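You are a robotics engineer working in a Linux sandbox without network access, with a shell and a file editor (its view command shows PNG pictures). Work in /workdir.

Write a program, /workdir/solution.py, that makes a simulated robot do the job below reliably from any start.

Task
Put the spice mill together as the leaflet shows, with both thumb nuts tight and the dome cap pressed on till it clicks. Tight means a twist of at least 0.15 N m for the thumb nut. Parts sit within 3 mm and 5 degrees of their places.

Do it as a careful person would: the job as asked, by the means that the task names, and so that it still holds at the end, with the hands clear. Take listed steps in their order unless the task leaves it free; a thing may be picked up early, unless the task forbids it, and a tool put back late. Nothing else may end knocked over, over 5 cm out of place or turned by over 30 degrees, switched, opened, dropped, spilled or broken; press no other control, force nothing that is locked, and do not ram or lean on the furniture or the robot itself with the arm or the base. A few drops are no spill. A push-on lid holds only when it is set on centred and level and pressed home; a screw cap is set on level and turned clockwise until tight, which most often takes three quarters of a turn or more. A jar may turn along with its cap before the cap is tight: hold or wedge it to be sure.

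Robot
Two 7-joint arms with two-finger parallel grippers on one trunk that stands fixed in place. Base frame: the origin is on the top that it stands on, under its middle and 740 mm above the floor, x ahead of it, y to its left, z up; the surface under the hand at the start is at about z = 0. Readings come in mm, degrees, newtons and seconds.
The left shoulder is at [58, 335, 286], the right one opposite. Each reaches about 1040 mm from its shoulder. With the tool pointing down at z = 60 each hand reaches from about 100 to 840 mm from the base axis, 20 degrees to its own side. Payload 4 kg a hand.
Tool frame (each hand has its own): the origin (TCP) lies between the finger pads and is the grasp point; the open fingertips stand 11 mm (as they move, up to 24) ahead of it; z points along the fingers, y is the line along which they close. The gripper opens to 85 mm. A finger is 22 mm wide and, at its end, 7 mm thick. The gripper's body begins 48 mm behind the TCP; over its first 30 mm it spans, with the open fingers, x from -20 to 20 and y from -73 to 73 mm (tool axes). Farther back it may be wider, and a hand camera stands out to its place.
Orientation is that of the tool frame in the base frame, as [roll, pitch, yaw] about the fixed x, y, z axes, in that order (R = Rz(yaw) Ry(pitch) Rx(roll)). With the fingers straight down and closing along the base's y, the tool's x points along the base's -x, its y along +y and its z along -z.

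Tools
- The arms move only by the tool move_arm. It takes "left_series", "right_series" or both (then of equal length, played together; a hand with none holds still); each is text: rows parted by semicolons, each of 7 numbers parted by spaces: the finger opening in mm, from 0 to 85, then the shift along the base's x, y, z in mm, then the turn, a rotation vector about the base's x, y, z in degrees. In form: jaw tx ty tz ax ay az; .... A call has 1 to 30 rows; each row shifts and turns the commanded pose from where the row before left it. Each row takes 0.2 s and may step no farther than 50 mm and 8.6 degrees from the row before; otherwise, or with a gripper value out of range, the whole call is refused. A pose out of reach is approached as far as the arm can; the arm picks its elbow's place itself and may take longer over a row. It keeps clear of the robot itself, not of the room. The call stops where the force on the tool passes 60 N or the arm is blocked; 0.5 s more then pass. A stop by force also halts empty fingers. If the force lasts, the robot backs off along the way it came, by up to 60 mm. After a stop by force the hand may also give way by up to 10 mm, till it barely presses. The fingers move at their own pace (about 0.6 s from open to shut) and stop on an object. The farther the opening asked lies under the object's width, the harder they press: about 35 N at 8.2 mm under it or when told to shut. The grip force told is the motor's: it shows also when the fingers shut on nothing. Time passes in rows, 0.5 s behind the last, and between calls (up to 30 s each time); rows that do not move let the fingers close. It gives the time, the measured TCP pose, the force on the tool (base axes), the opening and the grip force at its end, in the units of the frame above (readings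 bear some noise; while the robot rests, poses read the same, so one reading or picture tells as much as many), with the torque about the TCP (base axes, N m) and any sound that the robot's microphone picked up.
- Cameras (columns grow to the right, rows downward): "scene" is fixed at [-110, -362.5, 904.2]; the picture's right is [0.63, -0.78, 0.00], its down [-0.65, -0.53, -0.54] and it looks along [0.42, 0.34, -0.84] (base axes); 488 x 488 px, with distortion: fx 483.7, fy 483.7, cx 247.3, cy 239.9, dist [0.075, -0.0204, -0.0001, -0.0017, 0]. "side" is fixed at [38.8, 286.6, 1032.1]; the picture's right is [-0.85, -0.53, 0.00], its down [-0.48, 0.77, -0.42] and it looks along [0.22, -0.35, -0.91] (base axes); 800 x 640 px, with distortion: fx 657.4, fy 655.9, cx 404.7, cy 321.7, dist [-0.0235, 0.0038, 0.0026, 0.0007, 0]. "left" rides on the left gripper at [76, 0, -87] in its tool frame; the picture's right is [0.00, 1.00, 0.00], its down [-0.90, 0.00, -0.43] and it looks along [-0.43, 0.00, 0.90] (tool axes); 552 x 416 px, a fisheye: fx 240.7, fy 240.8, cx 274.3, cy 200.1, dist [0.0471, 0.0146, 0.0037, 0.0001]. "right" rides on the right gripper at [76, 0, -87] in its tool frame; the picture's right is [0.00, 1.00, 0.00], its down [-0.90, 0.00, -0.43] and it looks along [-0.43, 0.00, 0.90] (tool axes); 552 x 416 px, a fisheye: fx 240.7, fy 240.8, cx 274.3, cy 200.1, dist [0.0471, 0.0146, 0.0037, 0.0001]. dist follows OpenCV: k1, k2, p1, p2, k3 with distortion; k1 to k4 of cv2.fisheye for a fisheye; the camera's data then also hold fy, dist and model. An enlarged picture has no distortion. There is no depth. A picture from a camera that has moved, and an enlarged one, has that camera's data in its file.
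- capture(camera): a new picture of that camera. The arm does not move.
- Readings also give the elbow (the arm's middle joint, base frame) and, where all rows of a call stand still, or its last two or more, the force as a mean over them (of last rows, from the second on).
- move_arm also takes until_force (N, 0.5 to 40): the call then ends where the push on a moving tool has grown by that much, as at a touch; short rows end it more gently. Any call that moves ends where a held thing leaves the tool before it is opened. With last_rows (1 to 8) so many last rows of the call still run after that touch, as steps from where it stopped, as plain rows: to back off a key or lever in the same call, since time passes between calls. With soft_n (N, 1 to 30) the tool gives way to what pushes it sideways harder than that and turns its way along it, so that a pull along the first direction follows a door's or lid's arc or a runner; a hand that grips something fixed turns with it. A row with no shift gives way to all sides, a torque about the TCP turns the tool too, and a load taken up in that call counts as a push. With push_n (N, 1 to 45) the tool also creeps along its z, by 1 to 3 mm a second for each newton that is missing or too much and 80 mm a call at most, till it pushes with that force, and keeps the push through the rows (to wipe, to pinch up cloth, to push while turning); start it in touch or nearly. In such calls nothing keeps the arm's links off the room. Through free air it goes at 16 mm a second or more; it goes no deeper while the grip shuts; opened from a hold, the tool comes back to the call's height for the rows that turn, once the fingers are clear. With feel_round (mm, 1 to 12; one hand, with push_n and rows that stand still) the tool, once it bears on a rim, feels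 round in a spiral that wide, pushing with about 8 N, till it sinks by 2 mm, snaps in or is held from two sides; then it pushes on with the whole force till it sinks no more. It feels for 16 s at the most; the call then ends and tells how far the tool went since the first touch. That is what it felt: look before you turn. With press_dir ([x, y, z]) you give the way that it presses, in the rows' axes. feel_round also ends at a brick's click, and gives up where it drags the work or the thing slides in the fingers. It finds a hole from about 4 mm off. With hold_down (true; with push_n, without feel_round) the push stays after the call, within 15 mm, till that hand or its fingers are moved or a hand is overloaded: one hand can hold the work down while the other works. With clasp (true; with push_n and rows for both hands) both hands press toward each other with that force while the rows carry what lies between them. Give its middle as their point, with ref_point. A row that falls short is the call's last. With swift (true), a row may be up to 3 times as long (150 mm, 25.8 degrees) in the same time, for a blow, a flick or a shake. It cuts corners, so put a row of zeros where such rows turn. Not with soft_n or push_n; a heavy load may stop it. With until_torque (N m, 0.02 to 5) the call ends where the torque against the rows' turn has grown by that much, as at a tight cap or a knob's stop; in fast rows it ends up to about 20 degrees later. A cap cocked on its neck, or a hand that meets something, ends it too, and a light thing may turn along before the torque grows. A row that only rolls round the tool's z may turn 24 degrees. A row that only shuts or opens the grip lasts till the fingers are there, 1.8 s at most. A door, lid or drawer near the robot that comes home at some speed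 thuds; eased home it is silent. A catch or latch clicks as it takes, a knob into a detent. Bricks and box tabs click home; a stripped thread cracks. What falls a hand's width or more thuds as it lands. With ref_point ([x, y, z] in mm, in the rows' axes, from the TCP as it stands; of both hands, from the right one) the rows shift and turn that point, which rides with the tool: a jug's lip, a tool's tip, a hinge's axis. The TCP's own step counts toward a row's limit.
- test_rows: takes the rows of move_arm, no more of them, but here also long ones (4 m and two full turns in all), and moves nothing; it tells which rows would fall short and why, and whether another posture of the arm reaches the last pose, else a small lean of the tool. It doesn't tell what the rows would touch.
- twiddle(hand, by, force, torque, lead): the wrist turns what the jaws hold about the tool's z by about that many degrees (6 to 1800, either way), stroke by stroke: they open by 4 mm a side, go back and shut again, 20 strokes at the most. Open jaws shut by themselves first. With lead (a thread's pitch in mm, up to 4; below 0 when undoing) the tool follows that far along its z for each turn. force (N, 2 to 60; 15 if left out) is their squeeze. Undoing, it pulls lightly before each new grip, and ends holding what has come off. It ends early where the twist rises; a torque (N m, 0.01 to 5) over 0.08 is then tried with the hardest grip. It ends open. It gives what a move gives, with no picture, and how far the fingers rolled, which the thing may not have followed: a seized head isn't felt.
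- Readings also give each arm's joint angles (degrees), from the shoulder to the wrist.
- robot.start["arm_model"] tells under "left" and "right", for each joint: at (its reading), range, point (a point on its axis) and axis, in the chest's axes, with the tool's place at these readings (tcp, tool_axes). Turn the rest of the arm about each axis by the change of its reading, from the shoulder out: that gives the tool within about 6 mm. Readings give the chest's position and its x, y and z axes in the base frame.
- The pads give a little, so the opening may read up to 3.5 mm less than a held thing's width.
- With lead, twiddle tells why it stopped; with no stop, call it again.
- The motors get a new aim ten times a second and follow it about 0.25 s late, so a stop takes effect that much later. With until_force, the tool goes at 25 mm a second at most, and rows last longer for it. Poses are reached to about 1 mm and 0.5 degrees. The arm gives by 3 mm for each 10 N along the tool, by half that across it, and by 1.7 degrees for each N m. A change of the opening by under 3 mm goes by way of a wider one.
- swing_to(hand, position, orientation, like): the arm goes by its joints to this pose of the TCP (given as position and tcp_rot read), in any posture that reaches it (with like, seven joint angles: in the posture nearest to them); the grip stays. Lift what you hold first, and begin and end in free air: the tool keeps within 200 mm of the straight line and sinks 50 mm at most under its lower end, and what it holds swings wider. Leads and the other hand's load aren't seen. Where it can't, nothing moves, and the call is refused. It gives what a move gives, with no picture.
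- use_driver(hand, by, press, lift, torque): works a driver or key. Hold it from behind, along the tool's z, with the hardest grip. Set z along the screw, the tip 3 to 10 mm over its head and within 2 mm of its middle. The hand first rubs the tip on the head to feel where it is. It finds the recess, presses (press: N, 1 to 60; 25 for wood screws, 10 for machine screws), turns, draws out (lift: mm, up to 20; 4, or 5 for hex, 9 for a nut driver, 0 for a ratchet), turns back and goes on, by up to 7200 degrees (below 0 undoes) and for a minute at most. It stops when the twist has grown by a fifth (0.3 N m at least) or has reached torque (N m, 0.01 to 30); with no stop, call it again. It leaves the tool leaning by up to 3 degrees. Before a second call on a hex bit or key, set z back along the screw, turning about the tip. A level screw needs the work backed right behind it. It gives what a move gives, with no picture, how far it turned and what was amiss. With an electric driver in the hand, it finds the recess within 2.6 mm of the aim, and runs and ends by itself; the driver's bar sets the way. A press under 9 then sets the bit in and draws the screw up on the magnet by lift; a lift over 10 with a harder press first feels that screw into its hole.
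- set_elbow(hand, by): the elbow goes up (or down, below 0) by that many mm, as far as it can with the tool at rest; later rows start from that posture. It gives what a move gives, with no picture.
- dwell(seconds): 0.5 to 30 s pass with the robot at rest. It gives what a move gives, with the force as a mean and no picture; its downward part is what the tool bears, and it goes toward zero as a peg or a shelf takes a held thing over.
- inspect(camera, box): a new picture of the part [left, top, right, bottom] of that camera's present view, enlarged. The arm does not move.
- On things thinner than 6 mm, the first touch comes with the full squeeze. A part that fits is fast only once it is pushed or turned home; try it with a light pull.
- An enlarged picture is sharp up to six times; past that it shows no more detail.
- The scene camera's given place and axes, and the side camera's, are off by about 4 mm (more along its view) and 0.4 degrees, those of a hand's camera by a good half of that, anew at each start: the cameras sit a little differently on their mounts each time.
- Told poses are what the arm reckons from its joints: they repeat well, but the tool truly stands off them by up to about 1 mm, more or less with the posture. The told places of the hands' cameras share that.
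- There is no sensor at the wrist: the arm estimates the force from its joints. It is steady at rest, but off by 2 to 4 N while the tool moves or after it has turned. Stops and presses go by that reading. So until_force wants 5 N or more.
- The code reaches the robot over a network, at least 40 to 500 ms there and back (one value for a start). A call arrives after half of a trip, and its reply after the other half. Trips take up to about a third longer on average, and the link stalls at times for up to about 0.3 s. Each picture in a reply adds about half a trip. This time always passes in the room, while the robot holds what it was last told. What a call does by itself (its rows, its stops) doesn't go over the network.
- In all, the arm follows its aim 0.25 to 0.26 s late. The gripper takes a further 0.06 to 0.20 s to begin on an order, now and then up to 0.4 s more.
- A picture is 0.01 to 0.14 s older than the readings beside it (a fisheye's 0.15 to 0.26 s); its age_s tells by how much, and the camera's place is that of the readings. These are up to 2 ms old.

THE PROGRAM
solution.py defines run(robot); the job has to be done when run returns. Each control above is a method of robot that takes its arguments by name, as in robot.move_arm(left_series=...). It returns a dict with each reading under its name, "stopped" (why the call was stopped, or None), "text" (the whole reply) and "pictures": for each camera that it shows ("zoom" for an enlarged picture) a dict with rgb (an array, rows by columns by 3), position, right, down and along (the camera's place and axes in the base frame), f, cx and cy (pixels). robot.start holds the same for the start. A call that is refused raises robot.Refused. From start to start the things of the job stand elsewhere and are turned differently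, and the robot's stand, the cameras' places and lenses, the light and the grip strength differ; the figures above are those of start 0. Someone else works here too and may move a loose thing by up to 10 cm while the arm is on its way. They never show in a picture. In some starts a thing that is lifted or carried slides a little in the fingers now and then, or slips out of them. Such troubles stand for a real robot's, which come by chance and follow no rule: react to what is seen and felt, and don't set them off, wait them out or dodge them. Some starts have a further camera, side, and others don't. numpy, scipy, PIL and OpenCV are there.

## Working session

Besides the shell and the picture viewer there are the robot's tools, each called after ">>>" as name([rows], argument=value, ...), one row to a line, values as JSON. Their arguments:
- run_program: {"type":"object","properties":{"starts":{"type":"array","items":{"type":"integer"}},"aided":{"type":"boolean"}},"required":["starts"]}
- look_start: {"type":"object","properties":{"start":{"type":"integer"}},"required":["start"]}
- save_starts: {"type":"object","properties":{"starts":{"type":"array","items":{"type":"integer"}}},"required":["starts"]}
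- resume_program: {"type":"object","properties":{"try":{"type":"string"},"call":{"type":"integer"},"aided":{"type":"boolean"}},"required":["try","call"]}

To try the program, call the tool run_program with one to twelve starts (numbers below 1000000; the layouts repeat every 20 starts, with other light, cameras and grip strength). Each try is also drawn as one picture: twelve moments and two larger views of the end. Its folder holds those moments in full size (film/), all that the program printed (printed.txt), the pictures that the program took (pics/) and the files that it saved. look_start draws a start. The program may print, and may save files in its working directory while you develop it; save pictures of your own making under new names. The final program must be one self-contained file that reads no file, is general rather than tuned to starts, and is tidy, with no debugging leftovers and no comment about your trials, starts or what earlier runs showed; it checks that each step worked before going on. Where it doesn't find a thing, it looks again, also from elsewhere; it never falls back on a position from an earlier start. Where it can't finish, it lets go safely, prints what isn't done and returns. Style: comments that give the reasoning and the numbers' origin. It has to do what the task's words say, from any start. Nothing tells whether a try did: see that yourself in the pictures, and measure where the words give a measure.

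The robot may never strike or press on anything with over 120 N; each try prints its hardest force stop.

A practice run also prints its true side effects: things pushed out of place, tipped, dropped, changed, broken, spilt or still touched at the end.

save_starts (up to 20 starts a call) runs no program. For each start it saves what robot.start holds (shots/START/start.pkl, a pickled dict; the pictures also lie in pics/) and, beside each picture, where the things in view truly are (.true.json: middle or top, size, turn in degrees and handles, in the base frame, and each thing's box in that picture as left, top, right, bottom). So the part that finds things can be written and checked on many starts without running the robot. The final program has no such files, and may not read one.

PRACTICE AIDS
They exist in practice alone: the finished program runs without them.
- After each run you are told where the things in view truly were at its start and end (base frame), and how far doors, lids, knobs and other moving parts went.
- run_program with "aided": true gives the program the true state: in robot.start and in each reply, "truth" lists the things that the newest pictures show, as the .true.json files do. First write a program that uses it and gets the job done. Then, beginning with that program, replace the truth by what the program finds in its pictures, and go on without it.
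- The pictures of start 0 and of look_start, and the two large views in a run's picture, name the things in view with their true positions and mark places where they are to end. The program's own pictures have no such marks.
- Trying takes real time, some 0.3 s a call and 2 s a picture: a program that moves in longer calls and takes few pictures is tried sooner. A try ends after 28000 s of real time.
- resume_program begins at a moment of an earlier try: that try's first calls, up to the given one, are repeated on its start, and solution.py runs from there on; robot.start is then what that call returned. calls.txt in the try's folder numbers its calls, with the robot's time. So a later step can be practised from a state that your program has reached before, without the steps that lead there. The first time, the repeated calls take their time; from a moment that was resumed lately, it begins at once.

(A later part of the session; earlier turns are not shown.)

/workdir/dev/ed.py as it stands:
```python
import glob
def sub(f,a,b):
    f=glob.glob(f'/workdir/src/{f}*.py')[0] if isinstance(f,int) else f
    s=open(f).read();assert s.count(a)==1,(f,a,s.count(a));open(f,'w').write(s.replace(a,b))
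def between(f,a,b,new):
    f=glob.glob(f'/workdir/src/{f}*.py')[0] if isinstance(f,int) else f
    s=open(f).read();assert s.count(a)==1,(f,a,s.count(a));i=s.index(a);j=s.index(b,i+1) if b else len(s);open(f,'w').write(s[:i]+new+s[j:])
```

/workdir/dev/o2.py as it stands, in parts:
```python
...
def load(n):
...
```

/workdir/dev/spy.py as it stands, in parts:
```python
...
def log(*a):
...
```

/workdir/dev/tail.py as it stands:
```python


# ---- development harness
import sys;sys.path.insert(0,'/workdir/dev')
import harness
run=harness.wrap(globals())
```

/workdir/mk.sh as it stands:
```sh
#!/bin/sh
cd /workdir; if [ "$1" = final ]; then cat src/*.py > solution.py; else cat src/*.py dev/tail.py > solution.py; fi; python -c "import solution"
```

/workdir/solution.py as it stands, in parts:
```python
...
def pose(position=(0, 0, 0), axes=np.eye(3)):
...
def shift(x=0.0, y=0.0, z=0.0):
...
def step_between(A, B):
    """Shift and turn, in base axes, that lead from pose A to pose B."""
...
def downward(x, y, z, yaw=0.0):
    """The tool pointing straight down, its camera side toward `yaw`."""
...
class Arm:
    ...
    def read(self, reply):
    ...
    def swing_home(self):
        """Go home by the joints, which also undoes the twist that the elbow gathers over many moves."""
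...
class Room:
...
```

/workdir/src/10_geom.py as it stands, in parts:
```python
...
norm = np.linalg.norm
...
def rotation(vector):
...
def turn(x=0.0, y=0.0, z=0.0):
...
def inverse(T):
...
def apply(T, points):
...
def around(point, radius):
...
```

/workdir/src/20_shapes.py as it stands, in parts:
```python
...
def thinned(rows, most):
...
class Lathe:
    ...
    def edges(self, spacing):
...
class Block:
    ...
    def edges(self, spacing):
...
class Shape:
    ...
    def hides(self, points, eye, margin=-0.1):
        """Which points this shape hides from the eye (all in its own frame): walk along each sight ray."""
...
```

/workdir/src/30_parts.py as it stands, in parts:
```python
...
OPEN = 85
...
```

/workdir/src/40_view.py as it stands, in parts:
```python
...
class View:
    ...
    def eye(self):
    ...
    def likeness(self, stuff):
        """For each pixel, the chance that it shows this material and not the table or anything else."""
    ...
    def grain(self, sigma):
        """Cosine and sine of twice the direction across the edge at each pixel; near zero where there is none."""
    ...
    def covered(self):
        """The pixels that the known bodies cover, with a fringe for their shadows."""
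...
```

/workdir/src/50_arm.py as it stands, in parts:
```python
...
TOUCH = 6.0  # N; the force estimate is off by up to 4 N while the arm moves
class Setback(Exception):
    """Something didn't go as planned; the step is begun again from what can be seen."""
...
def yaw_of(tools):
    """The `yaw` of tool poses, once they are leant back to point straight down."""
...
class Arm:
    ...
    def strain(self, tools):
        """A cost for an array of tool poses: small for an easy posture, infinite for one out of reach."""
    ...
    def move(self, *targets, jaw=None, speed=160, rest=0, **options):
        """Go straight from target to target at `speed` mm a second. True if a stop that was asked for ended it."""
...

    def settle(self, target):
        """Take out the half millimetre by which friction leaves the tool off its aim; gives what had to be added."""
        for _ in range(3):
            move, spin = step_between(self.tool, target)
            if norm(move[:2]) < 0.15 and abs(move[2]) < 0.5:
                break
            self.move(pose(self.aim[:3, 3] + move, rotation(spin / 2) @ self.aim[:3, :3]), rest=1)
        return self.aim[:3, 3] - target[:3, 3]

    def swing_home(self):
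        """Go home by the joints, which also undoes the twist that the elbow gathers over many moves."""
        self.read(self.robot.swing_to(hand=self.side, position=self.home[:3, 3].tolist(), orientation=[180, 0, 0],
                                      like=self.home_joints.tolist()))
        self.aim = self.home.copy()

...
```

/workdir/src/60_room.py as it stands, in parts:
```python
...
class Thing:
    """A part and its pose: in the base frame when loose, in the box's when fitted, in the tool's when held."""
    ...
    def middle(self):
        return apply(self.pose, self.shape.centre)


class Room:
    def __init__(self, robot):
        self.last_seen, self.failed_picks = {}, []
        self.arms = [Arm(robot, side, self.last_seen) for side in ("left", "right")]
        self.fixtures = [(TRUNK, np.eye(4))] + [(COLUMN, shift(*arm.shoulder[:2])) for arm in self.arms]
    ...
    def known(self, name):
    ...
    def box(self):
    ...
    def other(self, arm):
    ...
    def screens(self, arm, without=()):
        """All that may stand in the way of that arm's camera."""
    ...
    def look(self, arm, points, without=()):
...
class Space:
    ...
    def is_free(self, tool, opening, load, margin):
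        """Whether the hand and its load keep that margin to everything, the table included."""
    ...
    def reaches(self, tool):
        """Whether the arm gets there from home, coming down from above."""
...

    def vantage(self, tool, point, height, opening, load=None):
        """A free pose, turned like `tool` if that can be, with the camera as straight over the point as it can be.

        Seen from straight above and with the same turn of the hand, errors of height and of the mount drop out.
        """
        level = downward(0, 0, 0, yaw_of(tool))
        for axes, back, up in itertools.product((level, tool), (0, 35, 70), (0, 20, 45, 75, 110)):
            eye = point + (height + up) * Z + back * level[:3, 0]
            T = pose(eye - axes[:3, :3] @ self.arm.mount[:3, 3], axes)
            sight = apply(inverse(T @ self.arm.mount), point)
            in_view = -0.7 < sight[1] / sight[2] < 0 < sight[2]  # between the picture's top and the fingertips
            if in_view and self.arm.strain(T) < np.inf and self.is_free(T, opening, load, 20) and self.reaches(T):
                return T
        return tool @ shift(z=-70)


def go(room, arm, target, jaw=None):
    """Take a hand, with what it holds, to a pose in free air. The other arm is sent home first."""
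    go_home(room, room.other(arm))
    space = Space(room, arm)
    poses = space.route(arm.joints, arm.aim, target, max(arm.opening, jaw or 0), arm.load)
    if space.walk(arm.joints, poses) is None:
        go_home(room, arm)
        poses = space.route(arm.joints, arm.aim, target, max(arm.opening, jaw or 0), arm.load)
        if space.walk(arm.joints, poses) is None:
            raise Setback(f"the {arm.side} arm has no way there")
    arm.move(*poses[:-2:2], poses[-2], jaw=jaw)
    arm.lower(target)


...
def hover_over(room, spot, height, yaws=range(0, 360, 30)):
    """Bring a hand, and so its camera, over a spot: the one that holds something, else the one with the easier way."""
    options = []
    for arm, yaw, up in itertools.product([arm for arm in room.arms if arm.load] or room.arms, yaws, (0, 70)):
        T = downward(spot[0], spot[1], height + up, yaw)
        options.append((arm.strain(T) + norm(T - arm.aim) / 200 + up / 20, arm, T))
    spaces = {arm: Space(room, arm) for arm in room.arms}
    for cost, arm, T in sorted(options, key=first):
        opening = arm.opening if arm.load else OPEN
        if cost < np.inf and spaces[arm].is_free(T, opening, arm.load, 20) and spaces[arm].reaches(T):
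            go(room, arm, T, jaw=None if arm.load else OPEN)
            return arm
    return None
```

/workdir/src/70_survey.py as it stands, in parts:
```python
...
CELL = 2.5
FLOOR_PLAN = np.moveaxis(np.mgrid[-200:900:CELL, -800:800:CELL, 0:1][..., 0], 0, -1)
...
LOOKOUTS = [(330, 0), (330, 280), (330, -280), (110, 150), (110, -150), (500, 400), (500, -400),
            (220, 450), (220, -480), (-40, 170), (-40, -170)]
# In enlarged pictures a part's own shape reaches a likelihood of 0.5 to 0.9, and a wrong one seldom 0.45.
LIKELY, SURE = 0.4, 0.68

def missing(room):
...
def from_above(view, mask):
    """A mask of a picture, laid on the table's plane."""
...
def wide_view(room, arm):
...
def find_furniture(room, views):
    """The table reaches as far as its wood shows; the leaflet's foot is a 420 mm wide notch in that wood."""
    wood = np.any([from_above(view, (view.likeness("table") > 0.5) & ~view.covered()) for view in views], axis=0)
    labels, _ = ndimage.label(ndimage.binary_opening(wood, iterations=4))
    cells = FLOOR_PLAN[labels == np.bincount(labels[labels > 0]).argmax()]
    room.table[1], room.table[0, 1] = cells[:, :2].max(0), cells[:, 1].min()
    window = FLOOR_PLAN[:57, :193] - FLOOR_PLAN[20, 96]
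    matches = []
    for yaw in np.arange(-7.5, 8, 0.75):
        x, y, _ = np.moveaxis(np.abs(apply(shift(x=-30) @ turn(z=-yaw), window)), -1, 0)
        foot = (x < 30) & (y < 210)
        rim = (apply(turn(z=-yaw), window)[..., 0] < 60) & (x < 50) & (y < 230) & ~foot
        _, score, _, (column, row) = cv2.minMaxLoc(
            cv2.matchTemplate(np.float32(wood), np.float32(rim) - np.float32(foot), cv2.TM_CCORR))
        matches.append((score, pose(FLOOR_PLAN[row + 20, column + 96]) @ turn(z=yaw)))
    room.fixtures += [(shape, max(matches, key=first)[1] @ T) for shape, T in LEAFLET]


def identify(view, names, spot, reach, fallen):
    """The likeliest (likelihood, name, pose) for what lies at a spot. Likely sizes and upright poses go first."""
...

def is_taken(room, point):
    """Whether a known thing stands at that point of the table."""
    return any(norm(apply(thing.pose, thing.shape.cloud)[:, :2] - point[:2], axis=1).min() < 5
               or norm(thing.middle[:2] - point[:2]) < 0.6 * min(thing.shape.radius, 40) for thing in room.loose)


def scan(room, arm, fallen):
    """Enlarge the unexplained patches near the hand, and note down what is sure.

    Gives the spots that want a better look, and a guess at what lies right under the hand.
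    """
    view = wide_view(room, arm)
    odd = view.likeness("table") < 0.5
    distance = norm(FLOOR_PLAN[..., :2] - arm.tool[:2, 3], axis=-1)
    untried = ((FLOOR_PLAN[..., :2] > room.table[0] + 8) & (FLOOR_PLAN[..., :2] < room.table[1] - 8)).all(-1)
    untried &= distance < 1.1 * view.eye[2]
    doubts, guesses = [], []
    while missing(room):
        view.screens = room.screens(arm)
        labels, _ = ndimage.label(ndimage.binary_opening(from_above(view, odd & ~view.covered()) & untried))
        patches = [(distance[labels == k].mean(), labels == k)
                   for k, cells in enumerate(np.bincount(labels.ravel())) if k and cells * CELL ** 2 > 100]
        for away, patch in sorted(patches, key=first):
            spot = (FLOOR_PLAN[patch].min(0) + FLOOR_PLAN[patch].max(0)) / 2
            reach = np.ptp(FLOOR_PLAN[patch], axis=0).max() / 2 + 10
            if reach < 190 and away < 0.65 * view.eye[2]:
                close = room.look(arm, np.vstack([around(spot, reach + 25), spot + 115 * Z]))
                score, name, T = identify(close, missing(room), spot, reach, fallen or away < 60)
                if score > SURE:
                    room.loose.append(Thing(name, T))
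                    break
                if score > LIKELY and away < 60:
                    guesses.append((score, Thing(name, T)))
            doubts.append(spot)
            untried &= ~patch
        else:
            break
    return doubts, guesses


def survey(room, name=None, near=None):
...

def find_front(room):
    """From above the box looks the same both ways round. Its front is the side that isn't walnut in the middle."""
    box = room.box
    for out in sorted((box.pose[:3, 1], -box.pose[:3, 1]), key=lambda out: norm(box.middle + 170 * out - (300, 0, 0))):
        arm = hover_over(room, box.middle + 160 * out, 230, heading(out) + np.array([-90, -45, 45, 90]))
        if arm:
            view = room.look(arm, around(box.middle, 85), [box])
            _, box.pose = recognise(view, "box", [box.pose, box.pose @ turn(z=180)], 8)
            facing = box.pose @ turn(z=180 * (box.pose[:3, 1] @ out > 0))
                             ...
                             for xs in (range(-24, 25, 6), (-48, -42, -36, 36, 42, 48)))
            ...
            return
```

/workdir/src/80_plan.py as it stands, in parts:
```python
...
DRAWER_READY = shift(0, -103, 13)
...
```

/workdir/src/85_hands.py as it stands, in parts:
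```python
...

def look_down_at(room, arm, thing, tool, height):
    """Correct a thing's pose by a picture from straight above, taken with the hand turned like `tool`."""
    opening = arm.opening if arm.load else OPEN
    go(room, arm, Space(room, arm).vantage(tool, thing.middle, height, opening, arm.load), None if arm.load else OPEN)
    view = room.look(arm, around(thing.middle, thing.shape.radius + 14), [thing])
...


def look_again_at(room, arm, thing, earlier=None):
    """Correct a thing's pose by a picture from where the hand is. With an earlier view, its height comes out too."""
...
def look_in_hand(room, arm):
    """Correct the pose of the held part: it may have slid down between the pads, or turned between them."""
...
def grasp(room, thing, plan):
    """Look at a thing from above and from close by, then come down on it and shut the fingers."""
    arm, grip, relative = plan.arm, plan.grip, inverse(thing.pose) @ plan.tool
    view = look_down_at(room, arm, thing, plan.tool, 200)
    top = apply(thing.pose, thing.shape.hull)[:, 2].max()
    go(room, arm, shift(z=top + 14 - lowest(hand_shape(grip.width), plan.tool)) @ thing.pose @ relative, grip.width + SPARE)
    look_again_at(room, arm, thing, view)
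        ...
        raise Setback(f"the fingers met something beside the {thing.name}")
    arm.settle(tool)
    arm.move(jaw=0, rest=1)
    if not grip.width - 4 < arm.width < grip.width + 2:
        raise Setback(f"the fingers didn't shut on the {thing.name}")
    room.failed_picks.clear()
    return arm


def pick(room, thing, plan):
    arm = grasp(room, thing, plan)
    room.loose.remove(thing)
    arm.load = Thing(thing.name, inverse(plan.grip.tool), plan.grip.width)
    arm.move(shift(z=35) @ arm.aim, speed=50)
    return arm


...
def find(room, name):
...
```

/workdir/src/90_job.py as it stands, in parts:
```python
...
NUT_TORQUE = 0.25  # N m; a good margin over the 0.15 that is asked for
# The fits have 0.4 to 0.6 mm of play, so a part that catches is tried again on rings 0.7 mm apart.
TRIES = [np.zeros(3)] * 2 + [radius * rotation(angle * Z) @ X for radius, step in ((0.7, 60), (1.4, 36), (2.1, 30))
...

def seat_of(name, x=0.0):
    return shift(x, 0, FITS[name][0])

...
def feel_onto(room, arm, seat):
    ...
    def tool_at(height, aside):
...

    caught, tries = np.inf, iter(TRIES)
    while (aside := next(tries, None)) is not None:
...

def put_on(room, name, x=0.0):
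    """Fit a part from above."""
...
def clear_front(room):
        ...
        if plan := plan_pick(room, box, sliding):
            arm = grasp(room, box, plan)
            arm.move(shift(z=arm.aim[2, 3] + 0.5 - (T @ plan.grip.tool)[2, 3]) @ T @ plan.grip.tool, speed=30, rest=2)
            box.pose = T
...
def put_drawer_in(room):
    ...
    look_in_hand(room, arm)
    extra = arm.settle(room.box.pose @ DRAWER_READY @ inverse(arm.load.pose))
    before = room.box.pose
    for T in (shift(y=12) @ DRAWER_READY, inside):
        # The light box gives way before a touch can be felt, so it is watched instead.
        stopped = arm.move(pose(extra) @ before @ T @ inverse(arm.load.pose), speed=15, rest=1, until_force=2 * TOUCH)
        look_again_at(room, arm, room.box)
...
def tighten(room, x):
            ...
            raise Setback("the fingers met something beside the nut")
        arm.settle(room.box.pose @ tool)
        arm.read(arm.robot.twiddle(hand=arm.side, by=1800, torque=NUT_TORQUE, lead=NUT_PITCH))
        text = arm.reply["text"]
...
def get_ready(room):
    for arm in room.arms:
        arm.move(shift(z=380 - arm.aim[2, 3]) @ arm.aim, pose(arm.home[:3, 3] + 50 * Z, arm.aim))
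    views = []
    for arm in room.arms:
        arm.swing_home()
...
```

View /tmp/m.png

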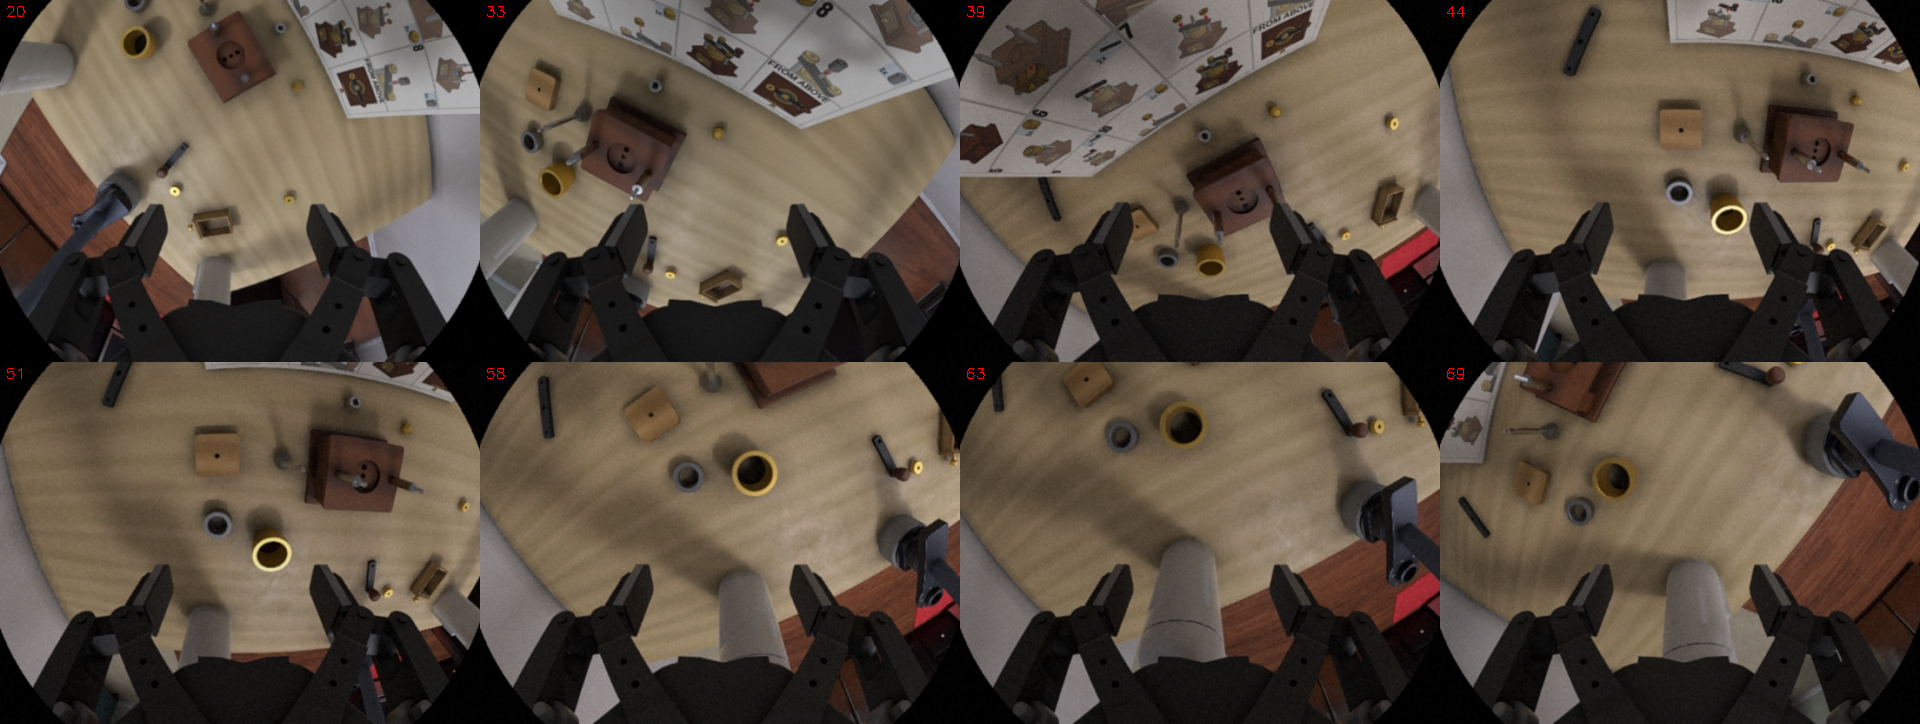

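```bash
cd /workdir/dev; python - <<'E'
from ed import *
sub(70,'''    room.table[1], room.table[0, 1] = cells[:, :2].max(0), cells[:, 1].min()
''','''    room.table = np.array([cells[:, :2].min(0), cells[:, :2].max(0)])
''')
sub(70,'LIKELY, SURE = 0.4, 0.68','LIKELY, SURE = 0.4, 0.58')
between(70,'def is_taken','def find_front','''def is_taken(room, point):
    return any(thing.covers(point) for thing in room.loose)


def scan(room, arm, fallen):
    """Enlarge the unexplained patches near the hand, and note down what is sure.

    Gives the (promise, spot) of each patch that wants a better look, and guesses at what lies right under the hand.
    """
    view = wide_view(room, arm)
    # Shadows and glare differ from the table too, but they have no sharp edges.
    odd = (view.likeness("table") < 0.5) & ndimage.binary_dilation(norm(view.grain(1.0), axis=-1) > 0.45, iterations=3)
    distance = norm(FLOOR_PLAN[..., :2] - arm.tool[:2, 3], axis=-1)
    untried = ((FLOOR_PLAN[..., :2] > room.table[0] + 12) & (FLOOR_PLAN[..., :2] < room.table[1] - 12)).all(-1)
    untried &= distance < 1.1 * view.eye[2]
    doubts, guesses = [], []
    while missing(room):
        view.screens = room.screens(arm)
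        labels, _ = ndimage.label(ndimage.binary_opening(from_above(view, odd & ~view.covered()) & untried))
        patches = [(distance[labels == k].mean(), labels == k)
                   for k, cells in enumerate(np.bincount(labels.ravel())) if k and cells * CELL ** 2 > 100]
        for away, patch in sorted(patches, key=first):
            spot = (FLOOR_PLAN[patch].min(0) + FLOOR_PLAN[patch].max(0)) / 2
            reach, score = np.ptp(FLOOR_PLAN[patch], axis=0).max() / 2 + 10, LIKELY - 0.03
            if reach < 190 and away < 0.65 * view.eye[2]:
                close = room.look(arm, np.vstack([around(spot, reach + 25), spot + 115 * Z]))
                score, name, T = identify(close, missing(room), spot, reach, fallen or away < 60)
                if score > SURE:
                    thing = Thing(name, T)  # a small find inside a large one was a piece of it, such as its knob
                    room.loose = [other for other in room.loose if not thing.covers(other.middle)] + [thing]
                    break
                if score > LIKELY and away < 60:
                    guesses.append((score, Thing(name, T)))
            doubts.append((score, spot))
            untried &= ~patch
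        else:
            break
    return doubts, guesses


def survey(room, name=None, near=None):
    """Look over the table, beginning `near`, till such a part is found (or every part, if none is named)."""
    lookouts = [np.r_[spot, 0.0] for spot in LOOKOUTS]
    if near is not None:
        lookouts = [near] + sorted(lookouts, key=lambda spot: norm(spot - near))
    # Each errand is (promise, spot, height of the hand); the first lookouts rank just under a likely find.
    errands = [(LIKELY - 0.012 * k, spot, 320) for k, spot in enumerate(lookouts)]
    visited, guesses = [], []
    while errands and len(visited) < 25:
        errands.sort(key=first, reverse=True)
        promise, spot, height = errands.pop(0)
        if promise <= LIKELY:
            for _, thing in sorted(guesses, key=first, reverse=True):
                if thing.name in missing(room) and not is_taken(room, thing.middle):
                    room.loose.append(thing)
        if room.known(name) or not missing(room):
            return
        if height < 320:
            if is_taken(room, spot) or any(norm(spot - earlier) < 45 for earlier in visited):
                continue
            visited.append(spot)
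        if arm := hover_over(room, spot, height):
            doubts, more = scan(room, arm, fallen=bool(name))
            errands, guesses = errands + [(promise, spot, 220) for promise, spot in doubts], guesses + more


''')
sub(60,'''        return apply(self.pose, self.shape.centre)
''','''        return apply(self.pose, self.shape.centre)

    def covers(self, point):
        """Whether the point lies within the thing's outline, seen from above."""
        sides = ConvexHull(apply(self.pose, self.shape.hull)[:, :2]).equations
        return (sides @ (point[0], point[1], 1)).max() < 0
''')
sub(60,'''            go(room, arm, T, jaw=None if arm.load else OPEN)
            return arm
''','''            try:
                go(room, arm, T, jaw=None if arm.load else OPEN)
                return arm
            except Setback:
                break
''')
sub(90,'''    for arm in room.arms:
        arm.move(arm.home @ turn(y=12), rest=2)
        views.append(wide_view(room, arm))
''','''    for arm, pitch in itertools.product(room.arms, (12, -20)):
        arm.move(arm.home @ turn(y=pitch), rest=2)
        views.append(wide_view(room, arm))
''')
E
cd ..; ./mk.sh; cat > lg.sh <<'E'
#!/bin/sh
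# lg.sh run pattern
for d in /workdir/runs/$1*; do echo "== $(basename $d)"; grep -E "$2" $d/log.txt | cut -c1-${3:-170}; done
E
chmod +x lg.sh
```

```text
(no output)
```

>>> run_program(starts=[18], aided=true)

```text
start 18: the program ran to its end; ended at 244 s after 154 calls; force stops 0; side effects: mill drawer is still touched; picture: runs/015_start18/film.png
truly, at the start (base frame, mm): wooden mill box middle [377.0, 104.0, 62.0], turned -90.0 degrees; little mill drawer middle [145.0, -178.0, 18.0], turned -108.0 degrees; grinding ring middle [288.0, 302.0, 10.0], turned 0.0 degrees; grinding spindle middle [384.0, 208.0, 54.0], turned -108.0 degrees; brass hopper middle [252.0, 221.0, 22.0], turned -117.0 degrees; bearing bridge middle [523.0, 443.0, 5.0], turned -28.0 degrees; steel collar middle [477.0, 110.0, 11.0], turned -148.0 degrees; mill crank middle [170.0, -2.0, 19.0], turned -165.0 degrees; thumb nut middle [127.0, -64.0, 7.0], turned -172.0 degrees; thumb nut middle [338.0, -213.0, 7.0], turned -101.0 degrees; dome cap middle [457.0, 1.0, 9.0], turned 125.0 degrees; leaflet middle [616.0, 109.0, 133.0], turned -88.0 degrees; spindle holder middle [390.0, 300.0, 8.0], turned -90.0 degrees
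truly, at the end (base frame, mm): wooden mill box middle [377.0, 104.0, 62.0], turned -90.0 degrees; little mill drawer middle [459.0, 330.0, 315.0], turned -90.0 degrees; grinding ring middle [288.0, 302.0, 10.0], turned 0.0 degrees; grinding spindle middle [384.0, 208.0, 54.0], turned -108.0 degrees; brass hopper middle [252.0, 221.0, 22.0], turned -117.0 degrees; bearing bridge middle [523.0, 443.0, 5.0], turned -28.0 degrees; steel collar middle [477.0, 110.0, 11.0], turned -148.0 degrees; mill crank middle [170.0, -2.0, 19.0], turned -165.0 degrees; thumb nut middle [127.0, -64.0, 7.0], turned -172.0 degrees; thumb nut middle [338.0, -213.0, 7.0], turned -101.0 degrees; dome cap middle [457.0, 1.0, 9.0], turned 125.0 degrees; spindle holder middle [390.0, 300.0, 8.0], turned -90.0 degrees; leaflet middle [616.0, 109.0, 133.0], turned -88.0 degrees
Trying to put the drawer in: the box isn't where it was.
Trying to put the drawer in: the box isn't where it was.
Trying to put the drawer in: the box isn't where it was.
Not done: put the drawer in, push the drawer home, fit the grinding ring, fit the spindle, fit the hopper, fit the bridge, put the first thumb nut on, tighten the first thumb nut, put the second thumb nut on, tighten the second thumb nut, fit the collar, fit the crank, put the dome cap on, press the dome cap home
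```

```bash
cd /workdir; ./lg.sh 015 '^[^0-9]'
```

```text
== 015_start18
> survey
  ID [377.5 112.5] 42.5 False 0.99 box 0 1.7s err[-0.1  1.1  0. ] yaw-90 tilt0
  ID [458.75   2.5 ] 21.25 False 0.63 cap 0 0.3s err[ 0.6  0.8 -0.4] yaw125 tilt0
  ID [160.    -3.75] 60.0 False 0.9 crank 0 1.0s err[0.8 1.  0.1] yaw-165 tilt0
  ID [482.5  113.75] 20.0 False 0.61 collar 0 0.3s err[0.6 1.1 0.1] yaw-148 tilt0
  ID [ 337.5  -216.25] 26.25 False 0.82 nut 0 0.5s err[1.  0.8 0.1] yaw-101 tilt0
  ID [122.5  -66.25] 25.0 False 0.71 nut 0 0.5s err[1.  0.5 0.1] yaw-172 tilt0
  ID [383.75 212.5 ] 20.0 False 0.67 spindle 0 0.8s err[-0.4  0.6 -0. ] yaw-108 tilt0
  ID [242.5 235. ] 50.0 False 0.85 hopper 0 0.8s err[-0.5  0.3  0.6] yaw-117 tilt0
  ID [363.75 308.75] 31.25 True 0.94 holder 0 0.2s err[-0.4 -0.6  0. ] yaw-90 tilt0
  ID [283.75 302.5 ] 35.0 True 0.67 ring 0 0.4s err[-0.7 -0.7  0.1] yaw0 tilt0
  ID [520. 445.] 52.5 False 0.96 bridge 0 0.2s err[-0.4 -0.9 -0.4] yaw-28 tilt0
  ID [ 185.   -188.75] 36.25 False 0.52 drawer 0 0.3s err[ 29.  -10.4   0. ] yaw-108 tilt0
  ID [  96.25 -283.75] 21.25 False 0.24 drawer 0 0.3s err[-22.2 -84.4   0. ] yaw-108 tilt0
  ID [ 112.5  -166.25] 43.75 False 0.66 drawer 0 0.3s err[ 1.5 -1.2  0. ] yaw-108 tilt0
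STEP put the drawer in call 46 cpu 10
> clear_front
  REC find_front box 0.90 [-0.58 -0.9  -0.  ] err[-0.7  0.2 -0. ] yaw-90 tilt0
  PLAN drawer [ 146.53 -179.18   18.  ] ('left', np.float64(1.9), 'tilt', 0, 'grip', 0) 0.1s
  REC look_down_at drawer 0.64 [-2.17  0.64 -0.  ] err[-0.6 -0.5 -0. ] yaw-108 tilt0
  FIT look_again_at drawer 1 0.58 [ 0.1   0.49 -0.  ] [ 0.  -0.   0.4] err[-0.5 -0.1 -0. ] yaw-108 tilt0
  FIT look_again_at drawer 2 0.72 [ 0.08  0.45 -1.15] [-0.  -0.   0.1] err[-0.5  0.4 -1.1] yaw-108 tilt0
  REC look_down_at box 0.10 [ 0.05 -0.09 -0.  ] err[-0.6  0.1 -0. ] yaw-90 tilt0
PRINT Trying to put the drawer in: the box isn't where it was.
> recover
> survey box
  ID [398.75 132.5 ] 77.5 True 0.32 box 0 0.5s err[67.1 38.1  0. ] yaw-90 tilt0
  ID [376.25  57.5 ] 100.0 True 0.98 box 0 0.4s err[-0.5 -0.7 -0. ] yaw-90 tilt0
  REC find_front box 0.90 [ 0.48  1.33 -0.  ] err[ 0.   0.7 -0. ] yaw-90 tilt0
> set_down
STEP put the drawer in call 88 cpu 14
> clear_front
> survey drawer
  ID [292.5 -92.5] 65.0 True 0.74 drawer 0 1.5s err[ 0.3  0.3 -0. ] yaw-150 tilt0
  PLAN drawer [291.34 -90.73  18.  ] ('left', np.float64(1.2), 'tilt', 0, 'grip', 0) 0.1s
  REC look_down_at drawer 0.67 [-0.02  0.31 -0.  ] err[ 0.3  0.6 -0. ] yaw-150 tilt0
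  FIT look_again_at drawer 1 0.68 [-0.17 -0.93 -0.  ] [ 0.  -0.  -0.4] err[ 0.1 -0.4 -0. ] yaw-150 tilt0
  FIT look_again_at drawer 2 0.73 [-0.15  0.84 -1.52] [-0.   0.   0.2] err[-0.   0.5 -1.5] yaw-150 tilt0
  REC look_down_at box 0.10 [ 5.19  2.7  -0.  ] err[ 5.2  3.4 -0. ] yaw-90 tilt0
PRINT Trying to put the drawer in: the box isn't where it was.
> recover
> survey box
  ID [397.5  133.75] 76.25 True 0.35 box 0 0.6s err[68.5 36.5 -0. ] yaw-90 tilt0
  ID [375.    58.75] 101.25 True 0.97 box 0 0.5s err[-0.4 -0.6 -0. ] yaw-90 tilt0
  REC find_front box 0.89 [-0.09  1.06 -0.  ] err[-0.5  0.4 -0. ] yaw-90 tilt0
> set_down
STEP put the drawer in call 130 cpu 18
> clear_front
> survey drawer
  ID [295.  -92.5] 65.0 True 0.73 drawer 0 1.6s err[-0.3 -0.6 -0. ] yaw-150 tilt0
  PLAN drawer [290.69 -90.61  18.  ] ('left', np.float64(1.2), 'tilt', 0, 'grip', 0) 0.1s
  REC look_down_at drawer 0.68 [ 0.12  0.27 -0.  ] err[-0.2 -0.3 -0. ] yaw-150 tilt0
  FIT look_again_at drawer 1 0.67 [-0.19 -0.73 -0.  ] [-0.  -0.  -0.4] err[-0.4 -1.1 -0. ] yaw-150 tilt0
  FIT look_again_at drawer 2 0.69 [-0.17  0.59 -1.13] [-0. -0.  0.] err[-0.6 -0.5 -1.1] yaw-150 tilt0
  REC look_down_at box 0.10 [ 4.34  1.99 -0.  ] err[ 3.9  2.4 -0. ] yaw-90 tilt0
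PRINT Trying to put the drawer in: the box isn't where it was.
PRINT Not done: put the drawer in, push the drawer home, fit the grinding ring, fit the spindle, fit the hopper, fit the bridge, put the first thumb nut on, tighten the f
END cpu 21
```

```bash
cd /workdir; grep -B1 -E 'REC|FIT|ID' runs/015_start18/log.txt | grep inspect | cut -d' ' -f1 | tr '\n' ' '; sed -n '/^5[0-9] /p;/^6[0-9] /p' runs/015_start18/log.txt | cut -c1-150; cd dev; python rec.py 015_start18 54 58 66f 45
```

```text
25 26 27 28 29 30 31 32 37 38 39 44 45 46 50 54 58 68 76 80 83 92 96 100 110 118 122 125 134 138 142 152 50 inspect {'camera': 'left', 'box': [84, 93, 216, 226]}
51 mo l  t84 75.1,-157.2,164.6 -179.7,0.2,-18.4 F2.3,-4.8,0.3 Mz-0.19 w85.1/0  | q 81,33,-12,90,7,58,-76
52 mo l  t85 75.3,-156.9,154.1 -179.9,0.2,-18.6 F2.2,-4.2,1.6 Mz-0.01 w85.1/0  | q 80,34,-12,91,8,56,-76
53 mo l until_force=12.0 t87 74.9,-156.9,128.9 -179.9,0.2,-18.6 F0.7,-0.8,0 Mz-0.04 w85.1/0  | q 81,36,-11,93,8,53,-76
54 inspect {'camera': 'left', 'box': [190, 2, 364, 176]}
55 mo l  t89 116.6,-169.4,164.9 -179.9,0.3,-18.6 F-0.5,1.3,-0.4 Mz-0.18 w68.5/0  | q 76,34,-11,87,7,60,-71
56 mo l  t90 117.4,-168.9,154.4 -179.9,0.2,-18.6 F0.2,0.2,0 Mz-0.17 w68.5/0  | q 76,35,-11,88,7,58,-71
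57 mo l until_force=12.0 t94 116.6,-169,68.6 -179.9,0.2,-18.6 F0.1,-1,-0.3 Mz0.13 w68.5/0  | q 77,42,-10,93,9,46,-72
58 inspect {'camera': 'left', 'box': [186, 69, 371, 253]}
59 mo l  t96 116.6,-169.2,68.9 -179.9,0.2,-18.1 F0.7,-1.3,-1.6 Mz0 w68.5/0  | q 77,42,-10,93,9,46,-72
60 mo l until_force=9.0 t98 117.1,-168.8,33 -179.9,0.2,-18.1 F0.2,1.9,1.8 Mz0.07 w68.5/0  | q 78,46,-9,94,9,41,-73
61 mo l  t99 116.1,-168,33.1 -179.9,0.2,-18.1 F0.2,1.5,1 Mz-0.01 w68.5/0  | q 78,46,-9,94,9,41,-73
62 mo l  t100 116.9,-168.9,33.2 179.8,-0.3,-18.1 F-0.3,1.1,0.3 Mz0.09 w68.5/0  | q 78,46,-8,94,10,40,-73
63 mo l  t102 116,-168,33.1 179.8,-0.3,-18.1 F0.1,0.6,0.9 Mz0.05 w68.5/0  | q 78,46,-8,95,10,40,-73
64 mo l  t104 116,-169.2,33.5 180,0.1,-17.8 F0.2,1.5,0.9 Mz0 w58.1/31  | q 78,46,-8,94,9,41,-73
65 mo l  t105 116.3,-168.2,68.9 179.9,0.1,-17.8 F-0.4,-0.1,-1.1 Mz0.01 w58.1/32  | q 78,42,-9,93,8,45,-72
66 mo l  t109 301.8,102.7,193.2 -179.8,-0.2,0.3 F-0.3,-0.3,-0.6 Mz0.08 w58.1/33  | q 38,12,-6,117,2,52,-45
67 mo l  t110 301.9,102.3,193.8 -179.8,-0.2,0.2 F-0.4,0.8,0.1 Mz0.09 w58.1/32  | q 39,12,-6,116,2,52,-45
68 inspect {'camera': 'left', 'box': [150, 0, 401, 252]}
69 mo l  t112 301.9,102.4,220.1 -179.8,-0.2,0.2 F-0.8,-0.3,-1.3 Mz-0.01 w58.1/31  | q 38,10,-6,114,2,57,-45Traceback (most recent call last):
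  File "/workdir/dev/rec.py", line 23, in <module>
    else: ims.append(cv2.imread(P[calls.index(n)])[:,:,::-1]);lab.append(n)
                                  ~~~~~~~~~~~^^^
ValueError: 66 is not in list
```

```bash
cd /workdir/dev; python rec.py 015_start18 54 58 68f 45
```

```text
(no output)
```

View /tmp/m.png

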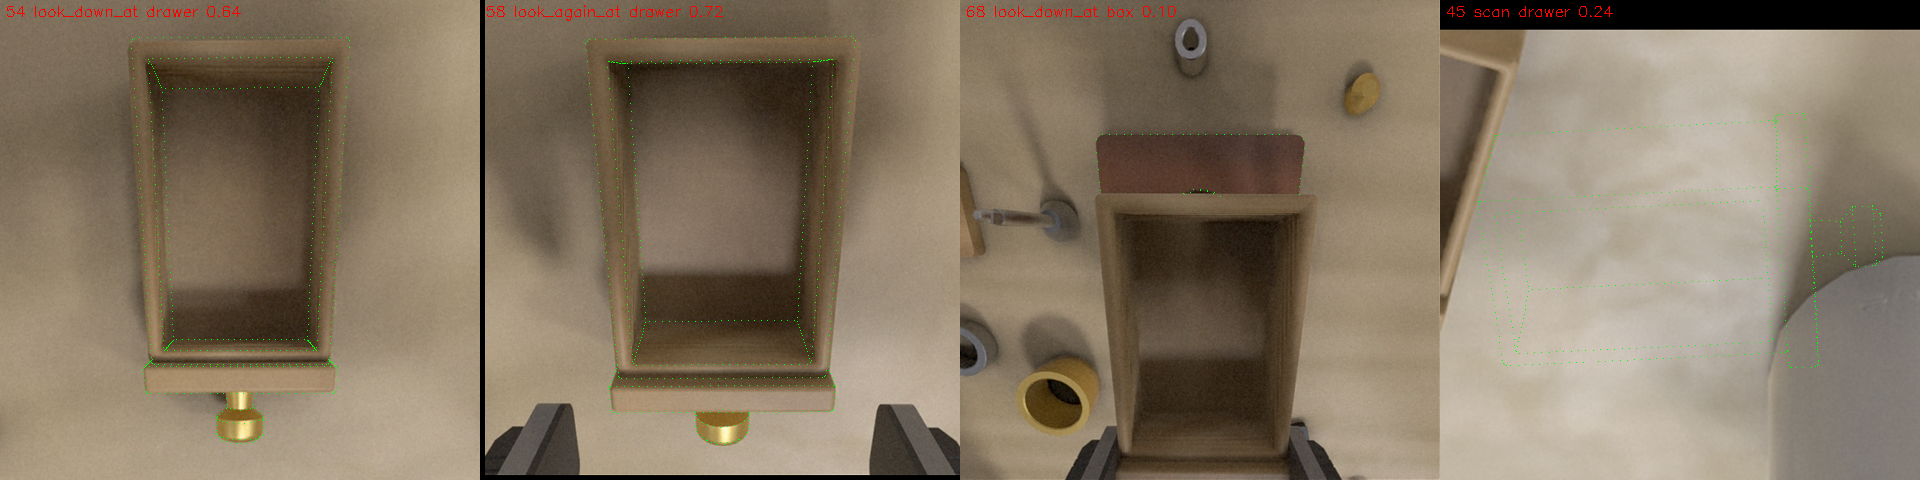

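```bash
cd /workdir; cat > dev/e9.py <<'E'
import sys;sys.path.insert(0,'/workdir/dev')
from spy import *
def run(robot):
    room=Room(robot)
    for arm in room.arms:
        arm.move(shift(z=380-arm.aim[2,3])@arm.aim,pose(arm.home[:3,3]+50*Z,arm.aim))
    for arm in room.arms: arm.swing_home()
    arm=room.arms[0]
    def e():
        m,s=step_between(arm.aim,arm.tool);return '%.1f,%.1f,%.1f'%tuple(m)
    for P in (downward(350,60,200,-20),downward(200,-120,200,-60)):
        arm.move(shift(z=40)@P,P);o=[e()]
        for k in range(8): arm.move();o.append(e())
        log('still1',*o);o=[]
        for k in range(5): arm.move(rest=9);o.append(e())
        log('still10',*o);o=[]
        for k in range(5): arm.read(robot.dwell(seconds=1));o.append(e())
        log('dwell',*o);o=[]
        for d in [.2]*6+[-.2]*6: arm.move(shift(d)@arm.aim);o.append(e())
        log('x.2',*o);o=[]
        for d in [.7,-.7]*4: arm.move(shift(0,d)@arm.aim,rest=1);o.append(e())
        log('y.7',*o);o=[]
        for d in range(8): arm.move(shift(z=-3)@arm.aim,speed=6);o.append(e())
        log('z3',*o);o=[]
        for d in range(8): arm.move(shift(z=-1)@arm.aim,speed=6,until_force=6);o.append(e())
        log('z1',*o);o=[]
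        for d in range(6): arm.move(shift(z=4)@arm.aim,arm.aim,speed=6);o.append(e())
        log('updown',*o);o=[]
        for d in range(6): arm.move(shift(.3,0,4)@arm.aim,shift(.3)@arm.aim,speed=6);o.append(e())
        log('updown+x',*o);o=[]
E
cat src/[1-6]*.py dev/e9.py > solution.py
```

```text
(no output)
```

>>> run_program(starts=[18], aided=true)

```text
start 18: the program ran to its end; ended at 215 s after 138 calls; force stops 0; side effects: none; picture: runs/016_start18/film.png
truly, at the start (base frame, mm): wooden mill box middle [377.0, 104.0, 62.0], turned -90.0 degrees; little mill drawer middle [145.0, -178.0, 18.0], turned -108.0 degrees; grinding ring middle [288.0, 302.0, 10.0], turned 0.0 degrees; grinding spindle middle [384.0, 208.0, 54.0], turned -108.0 degrees; brass hopper middle [252.0, 221.0, 22.0], turned -117.0 degrees; bearing bridge middle [523.0, 443.0, 5.0], turned -28.0 degrees; steel collar middle [477.0, 110.0, 11.0], turned -148.0 degrees; mill crank middle [170.0, -2.0, 19.0], turned -165.0 degrees; thumb nut middle [127.0, -64.0, 7.0], turned -172.0 degrees; thumb nut middle [338.0, -213.0, 7.0], turned -101.0 degrees; dome cap middle [457.0, 1.0, 9.0], turned 125.0 degrees; leaflet middle [616.0, 109.0, 133.0], turned -88.0 degrees; spindle holder middle [390.0, 300.0, 8.0], turned -90.0 degrees
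truly, at the end (base frame, mm): wooden mill box middle [377.0, 104.0, 62.0], turned -90.0 degrees; little mill drawer middle [145.0, -178.0, 18.0], turned -108.0 degrees; grinding ring middle [288.0, 302.0, 10.0], turned 0.0 degrees; grinding spindle middle [384.0, 208.0, 54.0], turned -108.0 degrees; brass hopper middle [252.0, 221.0, 22.0], turned -117.0 degrees; bearing bridge middle [523.0, 443.0, 5.0], turned -28.0 degrees; steel collar middle [477.0, 110.0, 11.0], turned -148.0 degrees; mill crank middle [170.0, -2.0, 19.0], turned -165.0 degrees; thumb nut middle [127.0, -64.0, 7.0], turned -172.0 degrees; thumb nut middle [338.0, -213.0, 7.0], turned -101.0 degrees; dome cap middle [457.0, 1.0, 9.0], turned 125.0 degrees
```

```bash
cd /workdir; cat runs/016*/log.txt | sed 's/-0\.0/0/g; s/0\.0/0/g; s/0\././g'
```

```text
still1 -.2,.4,-.3 -.2,.6,.1 -.2,.6,0 -.2,.6,0 -.2,.6,0 -.2,.6,0 -.2,.6,0 -.2,.6,0 -.2,.6,0
still10 -.2,.6,0 -.2,.6,0 -.2,.6,0 -.2,.6,0 -.2,.6,0
dwell -.2,.6,0 -.2,.6,0 -.2,.6,0 -.2,.6,0 -.2,.6,0
x.2 -.4,.6,0 .1,.2,-.1 0,.2,-.1 -.2,.2,-.1 -.5,.2,-.1 -.7,.2,-.1 -.4,.2,-.1 -.2,.2,-.1 -.1,.2,-.1 .1,.2,-.1 .3,.2,-.1 .6,.2,-.1
y.7 -.1,0,-.1 -.2,.7,-.1 -.1,0,-.1 -.1,.7,-.1 -.2,0,-.1 -.2,.7,-.1 -.1,0,-.1 -.1,.7,-.1
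z3 .2,.5,.2 -.5,-.2,-.4 -.4,-.3,0 -.3,-.1,.4 -.5,-.4,-.4 .5,.4,.3 -.2,.2,.2 .2,-.2,.4
z1 -.5,.4,-.2 -.6,.4,-.3 -.7,.6,-.2 -.7,.6,-.3 -.3,.6,-.3 0,-.1,-.3 -.2,.1,.2 -.3,.1,.1
updown -.4,0,.1 -.4,-.1,-.3 -.4,-.1,.4 -.5,-.2,-.2 -.7,0,.2 0,.6,-.3
updown+x .1,0,0 -.3,0,0 0,-.3,-.1 0,.2,.1 -.1,-.1,-.1 -.1,.3,-.2
still1 -.1,-.3,.3 .1,0,.6 .1,0,.5 .1,0,.5 .1,0,.5 .1,0,.5 .1,0,.5 .1,0,.5 .1,0,.5
still10 .1,0,.5 .1,0,.5 .1,0,.5 .1,0,.5 .1,0,.5
dwell .1,0,.5 .1,0,.5 .1,0,.5 .1,0,.5 .1,0,.5
x.2 -.1,0,.5 -.3,0,.5 -.5,0,.5 .2,.6,-.3 .3,.3,.1 .1,.4,.1 .3,.4,.1 .5,.4,.1 .7,.4,.1 .9,.4,.1 .2,-.4,0 .4,-.3,.1
y.7 .4,.4,0 -.1,.1,-.1 .4,.3,.2 -.2,.3,-.2 .3,.3,-.1 -.2,0,-.2 .7,.3,0 -.3,.3,-.4
z3 0,-.1,-.1 0,-.1,.1 .1,.1,.6 .1,.1,-.5 .3,-.5,.3 .1,-.2,-.5 .1,-.2,0 .1,-.2,-.5
z1 .1,-.3,-.2 .1,-.1,-.3 .1,0,-.4 .1,-.1,.7 -.3,-.1,.5 0,-.2,.6 0,-.1,.3 .1,-.1,.3
updown .1,-.3,0 .1,-.3,.1 .2,-.3,.1 .1,0,.3 .2,0,.2 .2,0,.1
updown+x .2,-.1,0 .4,.7,0 .8,.2,.1 .5,.2,-.3 .3,.2,-.3 .8,.1,.1
```

```bash
cd /workdir/dev; python - <<'E'
from ed import *
between(50,'    def settle(self','    def swing_home','')
between(60,'    def vantage','def go(room','''    def vantage(self, tool, thing, opening, load):
        """A free pose, turned like `tool` if that can be, with the camera as straight over the thing as it can be.

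        Seen from straight above and with the same turn of the hand, errors of height and of the mount drop out.
        """
        level = downward(0, 0, 0, yaw_of(tool))
        points = thinned(apply(thing.pose, thing.shape.cloud), 40)
        for axes, aside, back, up in itertools.product((level, tool), (0, 110, -110), (0, 35, 70), (200, 235, 270, 310)):
            eye = thing.middle + level[:3, :3] @ (back, aside, -up)
            T = pose(eye - axes[:3, :3] @ self.arm.mount[:3, 3], axes)
            sight = apply(inverse(T @ self.arm.mount), thing.middle)
            in_view = -0.7 < sight[1] / sight[2] < 0 < sight[2]  # between the picture's top and the fingertips
            if load:
                to_load = inverse(T @ load.pose)
                in_view &= load.shape.hides(apply(to_load, points), apply(to_load, eye)).mean() < 0.3
            if in_view and self.arm.strain(T) < np.inf and self.is_free(T, opening, load, 20) and self.reaches(T):
                return T
        return tool @ shift(z=-110)


''')
sub(85,'def look_down_at(room, arm, thing, tool, height):','def look_down_at(room, arm, thing, tool):')
sub(85,'vantage(tool, thing.middle, height, opening, arm.load)','vantage(tool, thing, opening, arm.load)')
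sub(85,'plan.tool, 200)','plan.tool)')
sub(85,'    arm.settle(tool)\n','')
sub(85,'''    arm.load = Thing(thing.name, inverse(plan.grip.tool), plan.grip.width)
''','''    # The pads centre the part and square it up; along them, it stays where the hand's reading puts it.
    off = apply(inverse(arm.tool), tool[:3, 3]) * (1, 0, 1)
    arm.load = Thing(thing.name, pose(off) @ inverse(plan.grip.tool), plan.grip.width)
''')
sub(85,'''    room.failed_picks.clear()
    return arm
''','''    room.failed_picks.clear()
    return tool
''')
sub(85,'''    arm = grasp(room, thing, plan)
''','''    arm, tool = plan.arm, grasp(room, thing, plan)
''')
s=open('/workdir/src/90_job.py').read().replace(', 200)',')');open('/workdir/src/90_job.py','w').write(s)
sub(90,'''            arm = grasp(room, box, plan)
''','''            arm = plan.arm
            grasp(room, box, plan)
''')
between(90,'# The fits have 0.4','def seat_of','''# The fits have 0.4 to 0.6 mm of play, and friction leaves the arm as far off its aim. A part that catches is
# therefore tried again, at points 0.5 mm apart on a sunflower spiral.
TRIES = [0.3 * math.sqrt(max(k - 1, 0)) * rotation(137.5 * k * Z) @ X for k in range(36)]


''')
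between(90,'    caught, tries = np.inf','def put_on','''    caught, k = np.inf, 0
    while k < len(TRIES):
        arm.move(tool_at(height(), TRIES[k]))
        arm.move(tool_at(seated - 3, TRIES[k]), speed=6, rest=1, until_force=TOUCH)
        if height() < seated + 2.2:
            return
        k, caught = 1 if height() < caught - 4 else k + 1, min(caught, height())
        arm.move(shift(z=3.5) @ arm.aim, speed=20)
        if k % 4 == 1:
            look_in_hand(room, arm)
        if k % 12 == 1:
            look_again_at(room, arm, room.box)
    raise Setback(f"the {name} doesn't go onto its seat")


''')
sub(90,'''    extra = arm.settle(room.box.pose @ DRAWER_READY @ inverse(arm.load.pose))
''','''    arm.move(room.box.pose @ DRAWER_READY @ inverse(arm.load.pose), speed=30)
''')
sub(90,'arm.move(pose(extra) @ before','arm.move(before')
sub(90,'        arm.settle(room.box.pose @ tool)\n','')
E
cd ..; ./mk.sh
```

```text
(no output)
```

>>> run_program(starts=[18], aided=true)

```text
start 18: the program ran to its end; ended at 437 s after 232 calls; force stops 0; side effects: none; picture: runs/017_start18/film.png
truly, at the start (base frame, mm): wooden mill box middle [377.0, 104.0, 62.0], turned -90.0 degrees; little mill drawer middle [145.0, -178.0, 18.0], turned -108.0 degrees; grinding ring middle [288.0, 302.0, 10.0], turned 0.0 degrees; grinding spindle middle [384.0, 208.0, 54.0], turned -108.0 degrees; brass hopper middle [252.0, 221.0, 22.0], turned -117.0 degrees; bearing bridge middle [523.0, 443.0, 5.0], turned -28.0 degrees; steel collar middle [477.0, 110.0, 11.0], turned -148.0 degrees; mill crank middle [170.0, -2.0, 19.0], turned -165.0 degrees; thumb nut middle [127.0, -64.0, 7.0], turned -172.0 degrees; thumb nut middle [338.0,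 -213.0, 7.0], turned -101.0 degrees; dome cap middle [457.0, 1.0, 9.0], turned 125.0 degrees; leaflet middle [616.0, 109.0, 133.0], turned -88.0 degrees; spindle holder middle [390.0, 300.0, 8.0], turned -90.0 degrees
truly, at the end (base frame, mm): wooden mill box middle [377.0, 104.0, 62.0], turned -90.0 degrees; little mill drawer middle [357.0, 105.0, 30.0], turned -90.0 degrees; grinding ring middle [377.0, 105.0, 62.0], turned -13.0 degrees; grinding spindle middle [377.0, 105.0, 100.0], turned -99.0 degrees; brass hopper middle [377.0, 105.0, 82.0], turned -136.0 degrees; bearing bridge middle [377.0, 104.0, 110.0], turned -90.0 degrees; steel collar middle [477.0, 110.0, 11.0], turned -148.0 degrees; mill crank middle [170.0, -2.0, 19.0], turned -165.0 degrees; thumb nut middle [127.0, -64.0, 7.0], turned -172.0 degrees; thumb nut middle [338.0, -213.0, 7.0], turned -101.0 degrees; dome cap middle [457.0, 1.0, 9.0], turned 125.0 degrees; spindle holder middle [390.0, 300.0, 8.0], turned -90.0 degrees; leaflet middle [616.0, 109.0, 133.0], turned -88.0 degrees
Trying to put the drawer in: the drawer slipped out of the fingers.
Trying to put the first thumb nut on: the left arm has no way there.
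Trying to put the first thumb nut on: the left arm has no way there.
Trying to put the first thumb nut on: the left arm has no way there.
Not done: put the first thumb nut on, tighten the first thumb nut, put the second thumb nut on, tighten the second thumb nut, fit the collar, fit the crank, put the dome cap on, press the dome cap home
```

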